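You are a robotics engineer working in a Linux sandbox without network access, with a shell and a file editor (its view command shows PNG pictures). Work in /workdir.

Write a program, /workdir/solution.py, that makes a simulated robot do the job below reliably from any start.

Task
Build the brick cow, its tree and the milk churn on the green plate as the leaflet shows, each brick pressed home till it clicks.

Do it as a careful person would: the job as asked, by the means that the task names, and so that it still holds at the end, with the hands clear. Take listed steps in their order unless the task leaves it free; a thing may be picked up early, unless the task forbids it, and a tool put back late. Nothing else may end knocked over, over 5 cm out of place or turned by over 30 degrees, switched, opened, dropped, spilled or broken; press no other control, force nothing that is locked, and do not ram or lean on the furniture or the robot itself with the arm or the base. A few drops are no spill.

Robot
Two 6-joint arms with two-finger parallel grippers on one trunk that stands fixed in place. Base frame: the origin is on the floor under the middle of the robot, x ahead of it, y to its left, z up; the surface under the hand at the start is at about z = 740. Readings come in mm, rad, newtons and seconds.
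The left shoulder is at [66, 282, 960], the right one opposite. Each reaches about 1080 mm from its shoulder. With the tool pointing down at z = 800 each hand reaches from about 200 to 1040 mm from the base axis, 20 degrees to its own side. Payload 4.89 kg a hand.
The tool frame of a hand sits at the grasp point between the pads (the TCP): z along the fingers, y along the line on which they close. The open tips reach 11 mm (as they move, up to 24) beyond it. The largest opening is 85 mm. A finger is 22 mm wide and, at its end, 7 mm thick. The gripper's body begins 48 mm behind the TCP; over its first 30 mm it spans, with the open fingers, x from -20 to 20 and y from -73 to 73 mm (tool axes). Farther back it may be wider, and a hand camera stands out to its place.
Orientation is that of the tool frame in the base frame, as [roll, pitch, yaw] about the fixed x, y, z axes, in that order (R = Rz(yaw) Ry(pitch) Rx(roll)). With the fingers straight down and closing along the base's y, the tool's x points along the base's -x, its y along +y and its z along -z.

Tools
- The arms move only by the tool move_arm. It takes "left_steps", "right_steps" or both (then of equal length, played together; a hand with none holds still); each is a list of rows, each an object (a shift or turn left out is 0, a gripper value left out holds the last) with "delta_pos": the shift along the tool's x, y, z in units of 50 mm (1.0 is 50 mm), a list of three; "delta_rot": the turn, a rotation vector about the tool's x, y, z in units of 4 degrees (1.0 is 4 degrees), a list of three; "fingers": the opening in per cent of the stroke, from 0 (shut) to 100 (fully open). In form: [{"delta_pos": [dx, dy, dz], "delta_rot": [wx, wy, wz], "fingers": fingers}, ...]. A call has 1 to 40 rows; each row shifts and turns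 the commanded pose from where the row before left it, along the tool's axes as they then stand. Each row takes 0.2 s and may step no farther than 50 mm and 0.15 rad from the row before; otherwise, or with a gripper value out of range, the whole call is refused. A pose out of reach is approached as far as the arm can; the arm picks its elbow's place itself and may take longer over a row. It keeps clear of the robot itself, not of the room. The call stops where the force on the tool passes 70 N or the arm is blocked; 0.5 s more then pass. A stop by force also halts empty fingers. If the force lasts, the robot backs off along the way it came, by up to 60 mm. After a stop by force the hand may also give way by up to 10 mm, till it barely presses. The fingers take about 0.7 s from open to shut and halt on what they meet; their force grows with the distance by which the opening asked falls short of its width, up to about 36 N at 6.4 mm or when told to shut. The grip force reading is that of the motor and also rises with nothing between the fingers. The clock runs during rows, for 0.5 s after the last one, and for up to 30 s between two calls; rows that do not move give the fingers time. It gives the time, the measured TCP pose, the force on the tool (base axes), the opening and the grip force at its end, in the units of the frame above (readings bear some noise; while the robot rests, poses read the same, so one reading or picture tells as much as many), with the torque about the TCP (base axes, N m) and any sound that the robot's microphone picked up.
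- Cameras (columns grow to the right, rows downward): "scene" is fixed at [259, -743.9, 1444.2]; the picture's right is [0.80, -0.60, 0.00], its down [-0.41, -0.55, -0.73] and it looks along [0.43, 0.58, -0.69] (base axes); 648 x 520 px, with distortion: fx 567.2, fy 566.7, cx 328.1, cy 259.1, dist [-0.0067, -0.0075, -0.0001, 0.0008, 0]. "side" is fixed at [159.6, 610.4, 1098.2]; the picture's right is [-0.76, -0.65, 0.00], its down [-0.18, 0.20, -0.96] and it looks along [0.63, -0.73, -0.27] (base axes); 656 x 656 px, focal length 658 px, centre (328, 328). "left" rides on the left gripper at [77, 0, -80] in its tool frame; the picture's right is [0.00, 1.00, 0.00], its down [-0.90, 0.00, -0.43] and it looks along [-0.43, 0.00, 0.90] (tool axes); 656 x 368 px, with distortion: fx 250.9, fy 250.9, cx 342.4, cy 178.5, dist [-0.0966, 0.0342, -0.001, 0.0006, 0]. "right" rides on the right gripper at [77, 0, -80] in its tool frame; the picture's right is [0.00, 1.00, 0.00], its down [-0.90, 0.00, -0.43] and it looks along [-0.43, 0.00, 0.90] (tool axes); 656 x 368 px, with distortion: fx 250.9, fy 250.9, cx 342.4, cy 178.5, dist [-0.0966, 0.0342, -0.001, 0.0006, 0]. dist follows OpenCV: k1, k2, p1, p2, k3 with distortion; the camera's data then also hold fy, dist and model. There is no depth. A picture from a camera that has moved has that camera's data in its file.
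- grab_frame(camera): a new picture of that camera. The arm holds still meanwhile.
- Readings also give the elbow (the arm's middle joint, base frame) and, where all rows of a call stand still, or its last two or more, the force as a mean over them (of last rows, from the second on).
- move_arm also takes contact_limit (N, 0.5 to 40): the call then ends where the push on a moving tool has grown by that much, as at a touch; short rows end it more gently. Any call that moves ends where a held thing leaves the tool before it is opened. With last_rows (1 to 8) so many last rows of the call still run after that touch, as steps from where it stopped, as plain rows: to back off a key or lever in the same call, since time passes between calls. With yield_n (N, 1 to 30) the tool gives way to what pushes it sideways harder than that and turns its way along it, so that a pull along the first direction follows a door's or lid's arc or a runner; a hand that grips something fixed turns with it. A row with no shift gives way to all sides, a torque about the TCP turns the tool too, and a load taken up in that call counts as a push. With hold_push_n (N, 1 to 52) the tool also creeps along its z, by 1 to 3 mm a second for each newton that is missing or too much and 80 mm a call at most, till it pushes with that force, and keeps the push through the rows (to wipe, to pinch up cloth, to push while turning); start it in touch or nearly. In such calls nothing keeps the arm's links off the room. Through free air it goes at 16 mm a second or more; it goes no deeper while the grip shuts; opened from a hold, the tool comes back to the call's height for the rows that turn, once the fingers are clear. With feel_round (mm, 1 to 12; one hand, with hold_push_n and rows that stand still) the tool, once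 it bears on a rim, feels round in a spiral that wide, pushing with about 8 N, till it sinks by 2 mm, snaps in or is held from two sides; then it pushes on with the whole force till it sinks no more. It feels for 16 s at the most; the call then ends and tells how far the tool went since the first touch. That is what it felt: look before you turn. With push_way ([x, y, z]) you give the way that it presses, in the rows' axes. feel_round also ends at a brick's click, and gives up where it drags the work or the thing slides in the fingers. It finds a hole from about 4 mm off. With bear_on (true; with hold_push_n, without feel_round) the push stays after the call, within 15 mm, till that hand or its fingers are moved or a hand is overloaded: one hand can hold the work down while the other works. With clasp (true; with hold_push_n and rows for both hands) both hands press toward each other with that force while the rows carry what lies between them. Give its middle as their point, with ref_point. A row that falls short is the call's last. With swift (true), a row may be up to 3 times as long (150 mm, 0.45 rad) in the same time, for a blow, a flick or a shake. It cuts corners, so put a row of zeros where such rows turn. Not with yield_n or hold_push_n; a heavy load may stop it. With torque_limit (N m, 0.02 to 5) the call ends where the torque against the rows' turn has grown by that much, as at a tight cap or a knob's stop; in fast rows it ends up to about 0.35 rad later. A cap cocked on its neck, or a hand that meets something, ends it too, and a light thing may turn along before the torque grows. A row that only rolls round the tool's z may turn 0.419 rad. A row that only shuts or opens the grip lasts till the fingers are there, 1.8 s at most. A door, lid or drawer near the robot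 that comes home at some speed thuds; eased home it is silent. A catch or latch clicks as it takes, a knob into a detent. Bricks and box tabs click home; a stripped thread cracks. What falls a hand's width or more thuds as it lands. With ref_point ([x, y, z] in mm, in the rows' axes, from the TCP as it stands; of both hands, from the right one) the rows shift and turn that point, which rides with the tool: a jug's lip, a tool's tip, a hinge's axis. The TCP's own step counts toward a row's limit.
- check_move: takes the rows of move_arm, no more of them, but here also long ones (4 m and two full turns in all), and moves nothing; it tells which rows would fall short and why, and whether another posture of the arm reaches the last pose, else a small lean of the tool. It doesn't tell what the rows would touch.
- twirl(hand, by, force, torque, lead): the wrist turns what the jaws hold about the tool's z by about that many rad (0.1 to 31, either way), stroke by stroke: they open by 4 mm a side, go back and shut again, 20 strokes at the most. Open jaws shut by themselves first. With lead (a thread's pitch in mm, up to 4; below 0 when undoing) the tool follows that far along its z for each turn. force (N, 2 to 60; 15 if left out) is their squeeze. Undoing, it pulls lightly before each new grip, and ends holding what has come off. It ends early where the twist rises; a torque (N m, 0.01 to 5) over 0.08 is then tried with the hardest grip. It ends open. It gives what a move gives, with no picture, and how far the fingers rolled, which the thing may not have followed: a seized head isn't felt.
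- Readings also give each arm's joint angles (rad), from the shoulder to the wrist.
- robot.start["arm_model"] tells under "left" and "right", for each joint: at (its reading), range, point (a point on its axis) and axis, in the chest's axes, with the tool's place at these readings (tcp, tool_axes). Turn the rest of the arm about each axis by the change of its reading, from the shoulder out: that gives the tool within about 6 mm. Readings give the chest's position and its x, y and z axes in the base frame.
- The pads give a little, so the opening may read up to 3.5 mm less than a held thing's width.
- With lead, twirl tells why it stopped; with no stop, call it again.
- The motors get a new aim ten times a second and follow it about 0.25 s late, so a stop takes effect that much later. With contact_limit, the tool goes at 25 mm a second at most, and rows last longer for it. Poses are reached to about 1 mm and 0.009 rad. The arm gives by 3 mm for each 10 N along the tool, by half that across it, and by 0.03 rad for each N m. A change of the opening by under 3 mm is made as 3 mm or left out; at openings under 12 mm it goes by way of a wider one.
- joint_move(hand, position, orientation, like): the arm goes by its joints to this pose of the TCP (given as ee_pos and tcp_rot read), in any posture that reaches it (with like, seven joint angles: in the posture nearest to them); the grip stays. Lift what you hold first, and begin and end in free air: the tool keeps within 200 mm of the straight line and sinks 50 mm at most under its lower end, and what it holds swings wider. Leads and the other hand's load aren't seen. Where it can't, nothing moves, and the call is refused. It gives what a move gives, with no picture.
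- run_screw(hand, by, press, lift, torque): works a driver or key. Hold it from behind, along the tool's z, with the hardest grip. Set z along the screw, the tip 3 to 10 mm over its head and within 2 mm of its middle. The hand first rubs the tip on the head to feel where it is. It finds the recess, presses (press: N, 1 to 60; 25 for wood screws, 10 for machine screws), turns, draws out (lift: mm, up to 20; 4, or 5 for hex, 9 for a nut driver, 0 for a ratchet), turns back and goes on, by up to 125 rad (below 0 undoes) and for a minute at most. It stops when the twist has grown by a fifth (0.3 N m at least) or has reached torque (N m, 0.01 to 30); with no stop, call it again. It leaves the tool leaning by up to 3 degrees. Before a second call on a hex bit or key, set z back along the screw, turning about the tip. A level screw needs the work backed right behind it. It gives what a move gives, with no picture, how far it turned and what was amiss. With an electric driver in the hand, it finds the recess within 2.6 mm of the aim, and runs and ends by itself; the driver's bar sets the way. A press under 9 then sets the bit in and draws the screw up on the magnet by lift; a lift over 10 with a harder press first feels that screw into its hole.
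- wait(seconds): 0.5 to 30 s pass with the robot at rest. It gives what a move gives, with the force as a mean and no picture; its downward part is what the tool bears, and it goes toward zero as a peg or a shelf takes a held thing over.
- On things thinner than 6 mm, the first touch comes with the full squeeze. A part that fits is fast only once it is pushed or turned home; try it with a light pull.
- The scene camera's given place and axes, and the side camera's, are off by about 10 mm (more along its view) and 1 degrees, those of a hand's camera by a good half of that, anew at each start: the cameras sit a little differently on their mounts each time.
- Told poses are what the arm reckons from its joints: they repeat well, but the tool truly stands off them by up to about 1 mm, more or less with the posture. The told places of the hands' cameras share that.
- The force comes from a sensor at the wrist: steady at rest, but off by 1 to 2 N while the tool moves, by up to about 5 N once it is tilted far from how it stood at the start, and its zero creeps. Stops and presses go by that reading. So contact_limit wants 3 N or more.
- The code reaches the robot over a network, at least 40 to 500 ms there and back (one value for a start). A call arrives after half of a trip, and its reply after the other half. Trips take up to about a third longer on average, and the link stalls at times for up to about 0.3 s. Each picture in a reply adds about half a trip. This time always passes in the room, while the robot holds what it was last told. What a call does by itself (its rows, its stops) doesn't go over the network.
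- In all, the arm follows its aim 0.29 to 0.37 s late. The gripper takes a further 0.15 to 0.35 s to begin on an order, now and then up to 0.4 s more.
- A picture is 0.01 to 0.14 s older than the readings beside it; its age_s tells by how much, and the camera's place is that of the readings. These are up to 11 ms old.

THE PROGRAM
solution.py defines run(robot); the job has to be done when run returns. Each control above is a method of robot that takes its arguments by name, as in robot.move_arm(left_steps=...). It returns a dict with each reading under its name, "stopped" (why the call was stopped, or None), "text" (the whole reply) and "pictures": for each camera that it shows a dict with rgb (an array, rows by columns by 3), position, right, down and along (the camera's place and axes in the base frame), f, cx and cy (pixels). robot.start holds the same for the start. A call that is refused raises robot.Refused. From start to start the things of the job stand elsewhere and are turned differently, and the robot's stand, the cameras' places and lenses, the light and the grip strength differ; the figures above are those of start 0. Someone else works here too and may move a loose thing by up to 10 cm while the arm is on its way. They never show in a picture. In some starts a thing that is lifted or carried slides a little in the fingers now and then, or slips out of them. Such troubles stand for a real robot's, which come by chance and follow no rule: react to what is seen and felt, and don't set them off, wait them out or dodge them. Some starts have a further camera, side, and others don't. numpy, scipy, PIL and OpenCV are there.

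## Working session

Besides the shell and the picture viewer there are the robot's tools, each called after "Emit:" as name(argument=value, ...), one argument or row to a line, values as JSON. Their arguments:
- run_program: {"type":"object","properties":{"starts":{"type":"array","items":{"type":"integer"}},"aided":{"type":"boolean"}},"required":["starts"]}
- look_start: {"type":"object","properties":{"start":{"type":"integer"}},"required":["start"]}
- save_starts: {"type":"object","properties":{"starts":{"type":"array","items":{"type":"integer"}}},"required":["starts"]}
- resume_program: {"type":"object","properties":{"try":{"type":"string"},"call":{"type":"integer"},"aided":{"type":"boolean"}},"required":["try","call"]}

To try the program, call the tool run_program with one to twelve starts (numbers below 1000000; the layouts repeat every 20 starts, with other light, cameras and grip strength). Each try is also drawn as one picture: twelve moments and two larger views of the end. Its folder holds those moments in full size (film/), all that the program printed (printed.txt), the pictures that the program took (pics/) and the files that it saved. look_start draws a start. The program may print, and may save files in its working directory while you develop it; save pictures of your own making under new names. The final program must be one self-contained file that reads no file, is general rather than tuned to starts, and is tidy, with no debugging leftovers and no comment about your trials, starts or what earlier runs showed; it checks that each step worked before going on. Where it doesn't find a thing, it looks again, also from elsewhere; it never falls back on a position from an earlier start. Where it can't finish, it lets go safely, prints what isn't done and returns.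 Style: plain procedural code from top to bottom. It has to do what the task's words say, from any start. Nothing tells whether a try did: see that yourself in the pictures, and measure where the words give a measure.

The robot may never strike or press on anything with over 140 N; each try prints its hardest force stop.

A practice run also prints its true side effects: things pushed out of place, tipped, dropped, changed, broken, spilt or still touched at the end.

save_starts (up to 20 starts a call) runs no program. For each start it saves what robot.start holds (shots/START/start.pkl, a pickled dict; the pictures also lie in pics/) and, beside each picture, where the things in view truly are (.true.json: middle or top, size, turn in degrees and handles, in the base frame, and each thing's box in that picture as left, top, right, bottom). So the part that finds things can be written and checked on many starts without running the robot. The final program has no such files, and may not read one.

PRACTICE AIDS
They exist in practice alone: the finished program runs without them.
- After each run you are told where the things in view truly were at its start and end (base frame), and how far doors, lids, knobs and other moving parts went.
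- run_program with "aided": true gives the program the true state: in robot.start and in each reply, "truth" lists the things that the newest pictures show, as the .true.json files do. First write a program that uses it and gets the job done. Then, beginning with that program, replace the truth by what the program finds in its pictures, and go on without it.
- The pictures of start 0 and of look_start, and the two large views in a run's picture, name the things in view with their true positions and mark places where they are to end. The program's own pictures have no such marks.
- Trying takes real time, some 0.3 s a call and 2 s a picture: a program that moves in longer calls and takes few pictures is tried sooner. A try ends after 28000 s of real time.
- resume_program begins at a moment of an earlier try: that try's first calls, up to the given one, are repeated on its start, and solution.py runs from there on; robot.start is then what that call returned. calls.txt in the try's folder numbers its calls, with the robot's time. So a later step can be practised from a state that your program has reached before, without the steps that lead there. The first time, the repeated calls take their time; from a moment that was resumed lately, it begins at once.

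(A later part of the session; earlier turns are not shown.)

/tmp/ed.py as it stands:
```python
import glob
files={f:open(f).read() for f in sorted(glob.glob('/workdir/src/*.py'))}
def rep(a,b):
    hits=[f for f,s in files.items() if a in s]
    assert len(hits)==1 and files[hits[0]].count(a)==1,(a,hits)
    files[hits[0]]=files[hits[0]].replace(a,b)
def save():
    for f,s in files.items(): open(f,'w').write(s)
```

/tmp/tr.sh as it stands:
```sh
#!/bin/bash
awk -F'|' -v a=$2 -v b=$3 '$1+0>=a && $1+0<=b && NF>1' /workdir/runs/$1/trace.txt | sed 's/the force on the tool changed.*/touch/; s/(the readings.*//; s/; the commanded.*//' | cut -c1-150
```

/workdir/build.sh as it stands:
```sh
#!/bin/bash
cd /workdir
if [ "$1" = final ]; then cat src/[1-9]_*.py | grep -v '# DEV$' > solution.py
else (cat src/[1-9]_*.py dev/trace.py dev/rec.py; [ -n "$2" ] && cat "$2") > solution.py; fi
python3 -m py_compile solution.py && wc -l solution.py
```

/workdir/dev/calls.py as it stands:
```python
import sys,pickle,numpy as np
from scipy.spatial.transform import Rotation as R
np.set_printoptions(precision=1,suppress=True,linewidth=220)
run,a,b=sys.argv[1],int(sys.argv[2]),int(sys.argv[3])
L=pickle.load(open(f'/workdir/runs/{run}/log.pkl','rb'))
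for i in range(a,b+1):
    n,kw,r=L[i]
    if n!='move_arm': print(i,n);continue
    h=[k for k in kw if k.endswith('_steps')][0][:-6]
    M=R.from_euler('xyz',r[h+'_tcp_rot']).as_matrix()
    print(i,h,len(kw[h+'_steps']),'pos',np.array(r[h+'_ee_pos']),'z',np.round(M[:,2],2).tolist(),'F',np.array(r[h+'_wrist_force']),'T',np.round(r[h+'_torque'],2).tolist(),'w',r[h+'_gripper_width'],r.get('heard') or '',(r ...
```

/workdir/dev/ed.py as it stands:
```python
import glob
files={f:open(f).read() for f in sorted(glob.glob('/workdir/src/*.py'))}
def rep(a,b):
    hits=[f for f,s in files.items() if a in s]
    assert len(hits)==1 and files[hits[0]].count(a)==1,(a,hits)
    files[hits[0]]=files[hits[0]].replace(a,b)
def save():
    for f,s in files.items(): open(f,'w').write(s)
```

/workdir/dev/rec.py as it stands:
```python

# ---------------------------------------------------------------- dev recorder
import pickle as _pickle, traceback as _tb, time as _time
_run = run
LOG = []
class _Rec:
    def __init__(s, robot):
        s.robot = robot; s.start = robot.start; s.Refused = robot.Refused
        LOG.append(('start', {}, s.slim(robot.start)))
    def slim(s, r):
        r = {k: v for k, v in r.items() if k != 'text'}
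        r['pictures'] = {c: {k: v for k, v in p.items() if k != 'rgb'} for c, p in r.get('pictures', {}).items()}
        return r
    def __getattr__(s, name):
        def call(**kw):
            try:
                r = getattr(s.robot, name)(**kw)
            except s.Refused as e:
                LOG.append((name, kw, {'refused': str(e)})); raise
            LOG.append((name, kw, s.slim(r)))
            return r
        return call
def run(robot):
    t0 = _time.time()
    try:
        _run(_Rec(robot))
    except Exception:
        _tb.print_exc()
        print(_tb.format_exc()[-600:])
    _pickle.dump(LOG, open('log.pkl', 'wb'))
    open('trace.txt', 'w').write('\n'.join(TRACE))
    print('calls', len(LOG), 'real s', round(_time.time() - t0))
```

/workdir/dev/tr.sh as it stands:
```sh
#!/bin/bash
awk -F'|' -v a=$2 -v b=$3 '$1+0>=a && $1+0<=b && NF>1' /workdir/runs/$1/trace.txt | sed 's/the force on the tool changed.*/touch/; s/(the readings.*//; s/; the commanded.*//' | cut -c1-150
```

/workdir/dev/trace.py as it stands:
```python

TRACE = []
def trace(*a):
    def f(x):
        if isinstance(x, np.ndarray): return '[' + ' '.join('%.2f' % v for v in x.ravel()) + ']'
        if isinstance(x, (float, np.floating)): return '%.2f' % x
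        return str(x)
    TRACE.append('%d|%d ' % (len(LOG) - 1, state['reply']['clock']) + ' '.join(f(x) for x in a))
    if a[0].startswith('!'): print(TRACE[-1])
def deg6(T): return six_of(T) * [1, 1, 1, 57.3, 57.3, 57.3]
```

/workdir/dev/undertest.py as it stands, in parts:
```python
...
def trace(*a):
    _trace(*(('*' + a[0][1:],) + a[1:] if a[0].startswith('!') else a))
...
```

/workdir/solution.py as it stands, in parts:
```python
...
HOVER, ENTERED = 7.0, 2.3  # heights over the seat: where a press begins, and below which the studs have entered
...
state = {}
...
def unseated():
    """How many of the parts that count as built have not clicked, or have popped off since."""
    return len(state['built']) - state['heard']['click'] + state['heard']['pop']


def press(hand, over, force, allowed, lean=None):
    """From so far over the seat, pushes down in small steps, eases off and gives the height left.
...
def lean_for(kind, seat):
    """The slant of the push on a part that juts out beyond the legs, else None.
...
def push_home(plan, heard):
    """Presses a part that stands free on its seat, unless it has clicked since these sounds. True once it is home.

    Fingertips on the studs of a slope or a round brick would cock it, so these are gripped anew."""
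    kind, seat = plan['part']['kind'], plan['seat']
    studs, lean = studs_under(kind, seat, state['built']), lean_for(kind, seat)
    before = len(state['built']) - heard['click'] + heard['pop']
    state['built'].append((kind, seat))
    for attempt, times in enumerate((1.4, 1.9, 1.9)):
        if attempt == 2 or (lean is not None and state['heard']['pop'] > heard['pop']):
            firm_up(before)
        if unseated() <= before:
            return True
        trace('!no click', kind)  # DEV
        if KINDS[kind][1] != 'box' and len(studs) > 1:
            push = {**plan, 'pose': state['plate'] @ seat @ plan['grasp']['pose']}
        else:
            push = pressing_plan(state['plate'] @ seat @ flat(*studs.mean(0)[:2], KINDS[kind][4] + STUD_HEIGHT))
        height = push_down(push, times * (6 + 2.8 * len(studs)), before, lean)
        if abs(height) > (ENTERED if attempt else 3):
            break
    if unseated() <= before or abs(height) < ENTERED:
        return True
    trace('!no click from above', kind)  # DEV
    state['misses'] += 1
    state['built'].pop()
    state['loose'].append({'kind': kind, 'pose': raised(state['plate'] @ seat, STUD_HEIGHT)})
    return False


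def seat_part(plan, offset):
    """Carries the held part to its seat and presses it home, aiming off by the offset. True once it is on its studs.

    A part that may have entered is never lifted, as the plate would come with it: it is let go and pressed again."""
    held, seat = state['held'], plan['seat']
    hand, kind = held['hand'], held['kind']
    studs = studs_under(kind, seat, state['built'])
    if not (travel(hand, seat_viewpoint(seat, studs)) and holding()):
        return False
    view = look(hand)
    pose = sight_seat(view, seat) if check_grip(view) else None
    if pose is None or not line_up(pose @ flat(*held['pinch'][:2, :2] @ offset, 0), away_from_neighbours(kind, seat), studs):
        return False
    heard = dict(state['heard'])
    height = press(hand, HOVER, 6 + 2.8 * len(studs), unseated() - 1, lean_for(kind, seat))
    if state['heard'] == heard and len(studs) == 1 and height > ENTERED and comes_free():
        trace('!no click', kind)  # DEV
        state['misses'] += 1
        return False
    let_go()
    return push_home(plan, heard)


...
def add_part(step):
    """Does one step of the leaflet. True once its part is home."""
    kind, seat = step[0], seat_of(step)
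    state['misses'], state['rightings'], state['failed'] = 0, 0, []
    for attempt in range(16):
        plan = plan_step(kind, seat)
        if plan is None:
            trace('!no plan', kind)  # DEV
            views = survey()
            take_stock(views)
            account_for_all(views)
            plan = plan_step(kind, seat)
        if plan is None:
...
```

```bash
cd /workdir && python3 dev/calls.py 038_start304 262 292 | cut -c1-190; dev/tr.sh 038_start304 250 320 | grep -v "rim\|plate \[" | cut -c1-140
```

```text
262 left 2 pos [ 587.7 -167.7  840.1] z [0.0, 0.0, -1.0] F [-0.2  0.4 -0.1] T [-0.06, -0.02, 0.02] w 31.5  
263 left 4 pos [ 587.8 -167.9  836. ] z [0.01, 0.0, -1.0] F [-1.4  1.1  3.6] T [-0.02, -0.07, 0.02] w 31.5  
264 left 2 pos [ 587.9 -167.9  835.7] z [0.01, 0.0, -1.0] F [-2.1  2.   6.8] T [-0.01, -0.02, 0.03] w 31.5  
265 left 2 pos [ 587.9 -168.   835.5] z [0.01, 0.0, -1.0] F [-2.7  2.6  8.9] T [-0.02, -0.03, 0.01] w 31.5  
266 left 2 pos [ 588.1 -167.8  833.1] z [0.01, 0.0, -1.0] F [-1.9  2.2  8.5] T [0.0, 0.02, 0.04] w 31.5 click 
267 left 2 pos [ 588.1 -167.8  833.1] z [0.01, 0.0, -1.0] F [0.  0.3 0.4] T [-0.04, -0.02, 0.04] w 31.5  
268 left 1 pos [ 588.3 -167.9  833.2] z [0.0, 0.0, -1.0] F [-0.1  0.1  0. ] T [-0.01, 0.0, 0.02] w 38.8  
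269 left 4 pos [ 587.6 -167.9  865.6] z [0.0, 0.0, -1.0] F [-0.1 -0.1 -1.2] T [0.03, -0.01, 0.0] w 38.8  
270 left 15 pos [539.9  45.5 814.5] z [-0.0, -0.0, -1.0] F [ 0.3 -0.2 -0.1] T [0.04, 0.05, 0.03] w 45.6  
271 grab_frame
272 left 5 pos [483.8  46.6 795.2] z [0.0, 0.0, -1.0] F [-0.4 -0.4 -0.1] T [0.06, -0.05, 0.01] w 45.6  
273 left 7 pos [483.6  46.4 768. ] z [0.0, 0.0, -1.0] F [ 0.  -0.2  0.3] T [0.04, 0.02, 0.02] w 45.6  
274 left 1 pos [483.6  46.4 768.1] z [0.0, 0.0, -1.0] F [-0.2 -0.1  0. ] T [0.04, -0.02, 0.01] w 31.5 pop 
275 grab_frame
276 left 4 pos [483.8  46.3 800.5] z [0.0, 0.0, -1.0] F [ 0.4 -0.3 -1.1] T [0.05, 0.08, 0.0] w 31.5  
277 left 16 pos [ 587.7 -200.1  881.2] z [-0.01, 0.0, -1.0] F [ 0.3  0.9 -0.8] T [-0.13, 0.06, 0.01] w 31.5  
278 grab_frame
279 left 2 pos [ 588.4 -159.6  881. ] z [-0.0, 0.0, -1.0] F [ 0.3 -0.5 -0.4] T [0.08, 0.04, 0.0] w 31.5  
280 left 3 pos [ 588.  -160.   862.3] z [-0.01, 0.0, -1.0] F [ 0.1 -0.2 -0.5] T [0.05, 0.02, 0.01] w 31.5  
281 left 2 pos [ 588.1 -159.9  858.8] z [-0.0, 0.0, -1.0] F [-0.3  0.1 -0.8] T [0.0, -0.02, 0.02] w 31.5  
282 left 4 pos [ 588.2 -160.1  855.2] z [-0.0, 0.0, -1.0] F [-1.2  1.2  5.6] T [0.03, 0.03, 0.0] w 31.5  
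283 left 2 pos [ 588.3 -160.1  855. ] z [-0.0, 0.0, -1.0] F [-1.5  1.7  7.9] T [0.04, 0.07, -0.01] w 31.5  
284 left 2 pos [ 588.5 -160.1  854.7] z [-0.0, 0.0, -1.0] F [-2.5  2.9 11.3] T [0.0, 0.05, -0.01] w 31.5 click 
285 left 2 pos [ 588.5 -160.1  854.7] z [-0.0, 0.0, -1.0] F [-1.   1.3  4.1] T [-0.03, 0.04, 0.01] w 31.5  
286 left 1 pos [ 588.5 -160.2  854.7] z [-0.0, 0.0, -1.0] F [-0.1  0.6  0.3] T [-0.08, -0.01, 0.01] w 38.8  
287 left 4 pos [ 588.1 -159.9  885. ] z [-0.0, 0.0, -1.0] F [ 0.6  0.3 -1. ] T [-0.02, 0.11, 0.0] w 38.8  
288 left 18 pos [479.9 419.2 810.1] z [-0.0, 0.0, -1.0] F [-0.2 -0.8 -0.9] T [0.12, -0.02, 0.0] w 45.6  
289 grab_frame
290 left 5 pos [435.9 386.9 789.8] z [0.0, -0.0, -1.0] F [ 0.3  0.6 -0.2] T [-0.06, 0.06, 0.0] w 45.6  
291 left 7 pos [435.4 386.7 764.4] z [-0.0, -0.0, -1.0] F [-0.1  0.5 -0.5] T [-0.06, 0.01, 0.01] w 45.6  
292 left 1 pos [435.4 386.8 764.5] z [-0.0, -0.0, -1.0] F [ 0.2  0.6 -0.3] T [-0.08, 0.05, 0.01] w 31.5  
252|416 sight brown 2x3 scan 0.85 fit 0.95 moved [0.09 -0.62 -0.48 1.22]
256|423 gripped 31.50 23.10 off [-0.33 0.11 -0.37 0.06 -0.01 0.07] seen [0.20 0.03 0.06] 0.86 free [0.23 0.18 -0.48]
259|432 held dx 0.34 [-0.10 -0.09] 0.85 free [0.66 -0.09 -0.11]
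259|432 seat [-0.07 -0.12 -0.01]
262|437 hover [0.34 0.01 7.03 -0.24 0.01 -0.15] 0.36 0.00
263|439  press 6.00 h 2.91 F 3.70 side [0.72 1.20] xy [-0.03 -0.02]
264|440  press 8.00 h 2.61 F 6.90 side [1.63 1.89] xy [-0.03 -0.12]
265|441  press 10.00 h 2.41 F 9.00 side [2.24 2.48] xy [-0.13 -0.12]
266|443 reply click None
266|443  press 12.00 h 0.01 F 8.60 side [1.83 1.69] xy [0.06 -0.33]
269|448 PLAN 8 red 2x3 left direct 0.42 at [484.00 46.00] grasp [0.00 0.00 180.01] tilt 0.00
271|452 sight red 2x3 scan 0.84 fit 0.99 moved [-0.15 -0.44 -0.49 -2.13]
274|459 reply pop None
275|459 gripped 31.50 22.50 off [-0.54 -0.06 -0.87 0.02 -0.05 0.21] seen [0.08 -0.06 -0.13] 0.82 free [0.38 -0.11 -0.67]
278|465 held dx 0.42 [-0.14 0.04] 0.86 free [1.50 -0.80 -1.17]
278|465 seat [0.01 -0.03 -0.04]
281|471 hover [-0.10 0.01 6.94 0.01 0.01 -0.02] 0.10 0.00
282|473  press 6.00 h 3.37 F 6.40 side [1.14 0.91] xy [-0.25 -0.10]
283|474  press 8.00 h 3.17 F 8.70 side [1.65 1.21] xy [-0.25 -0.20]
284|475 reply click None
284|475  press 10.00 h 2.87 F 12.10 side [2.88 2.20] xy [-0.25 -0.40]
287|480 PLAN 9 white 2x4 plate left direct 1.21 at [435.00 387.00] grasp [0.00 0.00 0.00] tilt 0.00
289|485 sight white 2x4 plate scan 0.93 fit 1.00 moved [0.28 -0.09 -0.46 2.06]
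293|492 gripped 31.50 22.40 off [-0.09 -0.31 0.80 -0.02 0.04 -0.13] seen [0.20 -0.02 -0.20] 0.99 free [0.08 0.16 0.02]
296|503 held dx -0.02 [-0.21 -0.09] 0.95 free [-0.04 0.29 -0.07]
296|503 seat [0.08 -0.08 -0.12]
299|508 hover [0.33 -0.06 7.18 -0.27 0.08 0.24] 0.40 0.00
300|510  press 6.00 h 3.09 F 3.60 side [0.41 0.51] xy [-0.28 -0.23]
301|511  press 8.00 h 2.89 F 7.20 side [0.93 1.21] xy [-0.29 -0.23]
302|512  press 10.00 h 2.79 F 10.80 side [2.04 1.31] xy [-0.39 -0.33]
303|514  press 12.00 h 2.59 F 14.80 side [2.86 2.72] xy [-0.39 -0.33]
304|515  press 14.00 h 2.19 F 17.80 side [2.98 3.23] xy [-0.59 -0.13]
305|517  press 16.00 h 1.79 F 19.20 side [2.75 0.84] xy [-0.68 -0.03]
306|518  press 18.00 h 0.49 F 21.70 side [2.96 1.14] xy [-0.89 -0.23]
307|519  press 20.00 h -1.41 F 21.10 side [0.46 1.67] xy [-0.80 -0.54]
308|521  press 22.00 h -3.31 F 21.10 side [0.96 1.77] xy [-1.10 -0.34]
311|525 !no click white 2x4 plate
318|536  press 6.00 h 1.00 F -0.60 side [0.29 -0.40] xy [-0.14 -0.24]
319|537  press 8.00 h 0.90 F 3.40 side [0.71 0.19] xy [-0.25 -0.34]
320|538  press 10.00 h 0.80 F 6.40 side [1.32 0.78] xy [-0.25 -0.34]
```

```bash
cd /workdir && python3 - <<'E'
import glob,re
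hs=[]
for f in sorted(glob.glob('runs/0[12]?_*/trace.txt')+glob.glob('runs/03[48]_*/trace.txt')):
    n=int(f[5:8])
    if n not in (17,20,21,22,29,34,38): continue
    L=open(f).read().split('\n')
    plan=''
    for i,l in enumerate(L):
        if 'PLAN' in l: plan=' '.join(l.split()[2:5])
        if 'reply' in l and 'pop' in l:
            nxt=L[i+1]
            same=nxt.split('|')[0]==l.split('|')[0] and ' press' in nxt
            print(f[5:-10],plan,'|','in press '+' '.join(nxt.split()[3:7]) if same else 'OUTSIDE '+L[i-1][:70])
        if 'reply' in l and 'click' in l and ' press' in L[i+1] and L[i+1].split('|')[0]==l.split('|')[0]:
            hs.append((float(L[i+1].split()[4]),f[5:-10],plan))
hs.sort(reverse=True); print(len(hs),hs[:14])
E
```

```text
020_start22 3 white 2x2 | in press h 4.60 F 7.30
020_start22 3 white 2x2 | in press h 4.53 F 7.40
020_start22 12 pink slope | OUTSIDE 597|1128  press 12.00 h 0.01 F 9.70 side [0.14 -0.76] xy [0.67 0.01]
020_start23 5 brown 2x2 | OUTSIDE 240|368  press 14.00 h -0.45 F 11.50 side [-1.81 -3.59] xy [0.11 0.40]
020_start23 9 white 2x4 | in press h -0.23 F 31.50
020_start23 9 white 2x4 | in press h -0.18 F 26.40
020_start23 9 white 2x4 | OUTSIDE 540|771  press 22.00 h -0.18 F 26.40 side [-3.50 -4.20] xy [0.37 0.39]
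020_start23 9 white 2x4 | in press h -0.03 F 27.30
020_start23 9 white 2x4 | in press h -0.12 F 30.00
020_start24 12 pink slope | in press h 0.87 F 9.30
021_start44 13 yellow round | in press h 2.44 F 3.80
021_start50 4 white 2x6 | in press h 3.55 F 6.10
021_start51 17 brown round | in press h 2.68 F 8.60
022_start59 11 brown 2x4 | in press h 1.89 F 10.60
022_start59 17 brown round | in press h 2.53 F 7.30
022_start60 3 white 2x2 | in press h 4.82 F 9.30
022_start64 19 lime 2x2 | in press h 3.47 F 19.20Traceback (most recent call last):
  File "<stdin>", line 14, in <module>
IndexError: list index out of range
```

```bash
cd /workdir && python3 - <<'E'
import glob,re
hs=[]
for f in sorted(glob.glob('runs/0*/trace.txt')):
    n=int(f[5:8])
    if n not in (21,22,29,34,38): continue
    L=open(f).read().split('\n')+['x']
    plan=''
    for i,l in enumerate(L):
        if 'PLAN' in l: plan=' '.join(l.split()[2:5])
        if 'reply' not in l: continue
        nxt=L[i+1]; same=nxt.split('|')[0]==l.split('|')[0] and ' press' in nxt
        if 'pop' in l and n>22:
            print(f[5:-10],plan,'|','in press '+' '.join(nxt.split()[3:7]) if same else 'OUTSIDE '+l[:8]+' after '+L[i-1][:60])
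        if 'click' in l and same: hs.append((float(nxt.split()[4]),f[5:-10],plan))
hs.sort(reverse=True); print(len(hs),hs[:10])
E
```

```text
029_start115 12 pink slope | in press h 0.08 F 11.30
034_start201 3 white 2x2 | in press h 3.13 F 10.50
034_start204 3 white 2x2 | OUTSIDE 234|397  after 231|390 draw out [0.00 0.00 32.00] 10 plain 10
034_start204 3 white 2x2 | OUTSIDE 240|408  after 237|402 set down [-0.08 -0.42 -33.37 0.06 0.11 0.00] [0.10 0
034_start204 3 white 2x2 | OUTSIDE 501|852  after 498|847 set down [0.11 -0.32 -41.82 0.06 0.12 0.06] [0.10 0.
034_start204 3 white 2x2 | OUTSIDE 602|1028 after 599|1020 draw out [1.16 0.39 31.97] 10 plain 10
034_start204 3 white 2x2 | OUTSIDE 901|1532 after 900|1529 reply None stopped in row 6 (right hand): the held 
034_start204 3 white 2x2 | OUTSIDE 984|1693 after 981|1687 draw out [1.03 -0.21 31.98] 10 plain 10
034_start204 3 white 2x2 | OUTSIDE 986|1696 after 984|1693 set down [-0.08 -0.90 -25.84 -0.38 -0.23 0.24] [0.0
034_start204 3 white 2x2 | OUTSIDE 987|1699 after 986|1696 reply pop None
034_start204 3 white 2x2 | OUTSIDE 1148|201 after 1145|2006 draw out [-0.90 -3.68 31.71] 10 plain 10
034_start206 11 brown 2x4 | in press h 1.62 F 9.10
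038_start303 3 white 2x2 | in press h 2.86 F 10.90
038_start304 8 red 2x3 | OUTSIDE 274|459  after 271|452 sight red 2x3 scan 0.84 fit 0.99 moved [-0.15 -0.44 
038_start308 10 white 2x4 | in press h 2.31 F 10.20
1184 [(4.62, '022_start60', '3 white 2x2'), (3.78, '022_start52', '11 brown 2x4'), (3.49, '038_start304', '10 white 2x4'), (3.37, '021_start51', '5 brown 2x2'), (3.32, '038_start305', '1 black 2x2'), (3.1, '022_start57', '4 white 2x6'), (3.06, '021_start50', '4 white 2x6'), (2.92, '022_start54', '1 black 2x2'), (2.87, '038_start304', '8 red 2x3'), (2.54, '034_start206', '2 white 2x2')]
```

```bash
cd /workdir && for a in "038_start305 3.32" "022_start52 3.78" "021_start51 3.37" "022_start57 3.10" "022_start54 2.92"; do set -- $a; echo == $1; grep -B7 -A1 "press.* h $2 " runs/$1/trace.txt | grep -B6 -A2 "click" | cut -c1-110; done
```

```text
== 038_start305
125|208 hover [-0.50 0.54 7.65 -0.12 0.04 0.21] 0.78 0.00
127|210 hover [0.27 -0.46 7.05 -0.01 0.04 0.15] 0.56 0.00
129|213 hover [-0.37 0.34 7.75 -0.01 0.04 0.15] 0.53 0.00
131|216 hover [-0.05 0.16 7.65 -0.01 0.04 0.15] 0.20 0.00
132|217  press 6.00 h 5.02 F 6.90 side [1.68 -2.15] xy [-0.12 -0.04]
133|219  press 8.00 h 4.32 F 9.30 side [1.99 -2.55] xy [-0.03 0.23]
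134|220 reply click None
134|220  press 10.00 h 3.32 F 11.10 side [2.98 -2.49] xy [-0.16 0.05]
137|225 PLAN 2 white 2x2 right direct 0.63 at [757.00 -601.00] grasp [0.00 0.00 -90.01] tilt 0.00
== 022_start52
354|631 plate [-0.28 -0.37 -0.08 -0.16 0.02 0.14] fit 0.94
354|631 rim 0
354|631 seat [-0.01 0.00 -0.02] 0.88
357|636 hover [0.54 0.14 7.47 0.02 -0.16 0.03] 0.56 0.00
359|639 hover [0.14 -0.16 7.57 0.01 -0.16 0.31] 0.27 0.00
360|641  press 6.00 h 6.38 F 9.60 side [-0.94 -1.43] xy [-0.11 -0.25]
361|642 reply click None
361|642  press 8.00 h 3.78 F 9.90 side [-1.34 -1.23] xy [0.10 -0.14]
364|648 PLAN 12 pink slope right direct 1.04 at [522.00 -309.00] grasp [0.00 0.00 180.01] tilt 0.00
== 021_start51
566|942 plate [0.22 1.00 0.31 0.04 0.02 0.16] fit 0.99
566|942 rim 0
566|942 seat [0.03 -0.03 -0.01] 0.99
569|946 hover [-0.04 -0.46 6.94 -0.11 -0.05 0.16] 0.49 0.00
571|949 hover [-0.09 -0.26 6.94 -0.11 0.06 0.16] 0.30 0.00
572|950  press 6.00 h 6.27 F 9.90 side [1.70 1.63] xy [-0.12 -0.18]
573|951 reply click None
573|951  press 8.00 h 3.37 F 8.30 side [1.97 1.11] xy [-0.41 -0.07]
576|956 !no plan white 2x2
== 022_start57
193|283 hover [0.41 0.23 7.95 -0.09 -0.01 0.45] 0.72 0.00
195|285 hover [0.29 -0.55 7.94 -0.03 -0.07 -0.07] 0.66 0.00
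197|287 hover [0.05 -0.44 8.44 0.20 -0.01 -0.07] 0.49 0.00
199|290 hover [0.08 0.16 8.35 -0.37 -0.36 0.05] 0.21 0.00
200|291  press 6.00 h 5.90 F 11.30 side [1.98 -0.46] xy [-0.21 0.09]
201|292  press 8.00 h 5.60 F 15.70 side [3.29 -0.27] xy [-0.21 0.08]
202|293 reply click None
202|293  press 10.00 h 3.10 F 14.80 side [2.60 -0.41] xy [-0.22 0.08]
205|298 PLAN 5 brown 2x2 right direct 0.54 at [645.00 90.00] grasp [0.00 0.00 0.00] tilt 0.00
--
591|884  press 6.00 h 3.42 F 4.80 side [1.00 0.38] xy [0.23 -0.12]
592|885  press 8.00 h 3.32 F 10.10 side [2.09 0.98] xy [0.13 -0.12]
593|886  press 10.00 h 3.32 F 15.40 side [3.59 1.39] xy [0.13 -0.12]
594|887  press 12.00 h 3.32 F 20.90 side [4.89 1.90] xy [0.03 -0.13]
597|891 !no click lime 2x2
600|895 plate [-0.15 0.17 0.66 0.01 -0.21 -0.04] fit 0.82
600|895 rim 0
== 022_start54
110|170 rim 0
110|170 seat [-0.03 -0.01 0.01] 1.00
113|175 hover [-0.30 -0.69 7.33 -0.19 0.02 0.08] 0.76 0.00
115|177 hover [0.20 0.14 7.23 -0.25 0.02 0.08] 0.26 0.00
116|179  press 6.00 h 5.62 F 9.70 side [2.36 -2.24] xy [-0.19 -0.03]
117|180  press 8.00 h 2.92 F 9.10 side [2.00 -1.90] xy [-0.17 0.06]
118|181 reply click None
118|181  press 10.00 h 2.92 F 12.60 side [2.67 -3.08] xy [-0.26 0.17]
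121|185 PLAN 2 white 2x2 left direct 0.37 at [519.00 372.00] grasp [0.00 0.00 0.00] tilt 0.00
```

```bash
cd /workdir && python3 - <<'E'
import sys; sys.path.insert(0,'dev')
from ed import *
rep("    state['misses'], state['rightings'], state['failed'] = 0, 0, []\n",
    "    state.update({'misses': 0, 'rightings': 0, 'failed': [], 'open before': unseated()})\n")
rep("    height = press(hand, HOVER, 6 + 2.8 * len(studs), unseated() - 1, lean_for(kind, seat))\n",
    "    height = press(hand, HOVER, 6 + 2.8 * len(studs), min(unseated(), state['open before']) - 1, lean_for(kind, seat))\n")
rep("    before = len(state['built']) - heard['click'] + heard['pop']\n",
    "    before = min(len(state['built']) - heard['click'] + heard['pop'], state['open before'])\n")
save()
E
./build.sh dev; sed -n '/^def push_home/,/^def has_landed/p' solution.py | grep -v DEV
```

```text
1926 solution.py
def push_home(plan, heard):
    """Presses a part that stands free on its seat, unless it has clicked since these sounds. True once it is home.

    Fingertips on the studs of a slope or a round brick would cock it, so these are gripped anew."""
    kind, seat = plan['part']['kind'], plan['seat']
    studs, lean = studs_under(kind, seat, state['built']), lean_for(kind, seat)
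    before = min(len(state['built']) - heard['click'] + heard['pop'], state['open before'])
    state['built'].append((kind, seat))
    for attempt, times in enumerate((1.4, 1.9, 1.9)):
        if attempt == 2 or (lean is not None and state['heard']['pop'] > heard['pop']):
            firm_up(before)
        if unseated() <= before:
            return True
        if KINDS[kind][1] != 'box' and len(studs) > 1:
            push = {**plan, 'pose': state['plate'] @ seat @ plan['grasp']['pose']}
        else:
            push = pressing_plan(state['plate'] @ seat @ flat(*studs.mean(0)[:2], KINDS[kind][4] + STUD_HEIGHT))
        height = push_down(push, times * (6 + 2.8 * len(studs)), before, lean)
        if abs(height) > (ENTERED if attempt else 3):
            break
    if unseated() <= before or abs(height) < ENTERED:
        return True
    state['misses'] += 1
    state['built'].pop()
    state['loose'].append({'kind': kind, 'pose': raised(state['plate'] @ seat, STUD_HEIGHT)})
    return False


def seat_part(plan, offset):
    """Carries the held part to its seat and presses it home, aiming off by the offset. True once it is on its studs.

    A part that may have entered is never lifted, as the plate would come with it: it is let go and pressed again."""
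    held, seat = state['held'], plan['seat']
    hand, kind = held['hand'], held['kind']
    studs = studs_under(kind, seat, state['built'])
    if not (travel(hand, seat_viewpoint(seat, studs)) and holding()):
        return False
    view = look(hand)
    pose = sight_seat(view, seat) if check_grip(view) else None
    if pose is None or not line_up(pose @ flat(*held['pinch'][:2, :2] @ offset, 0), away_from_neighbours(kind, seat), studs):
        return False
    heard = dict(state['heard'])
    height = press(hand, HOVER, 6 + 2.8 * len(studs), min(unseated(), state['open before']) - 1, lean_for(kind, seat))
    if state['heard'] == heard and len(studs) == 1 and height > ENTERED and comes_free():
        state['misses'] += 1
        return False
    let_go()
    return push_home(plan, heard)


def has_landed(plan):
```

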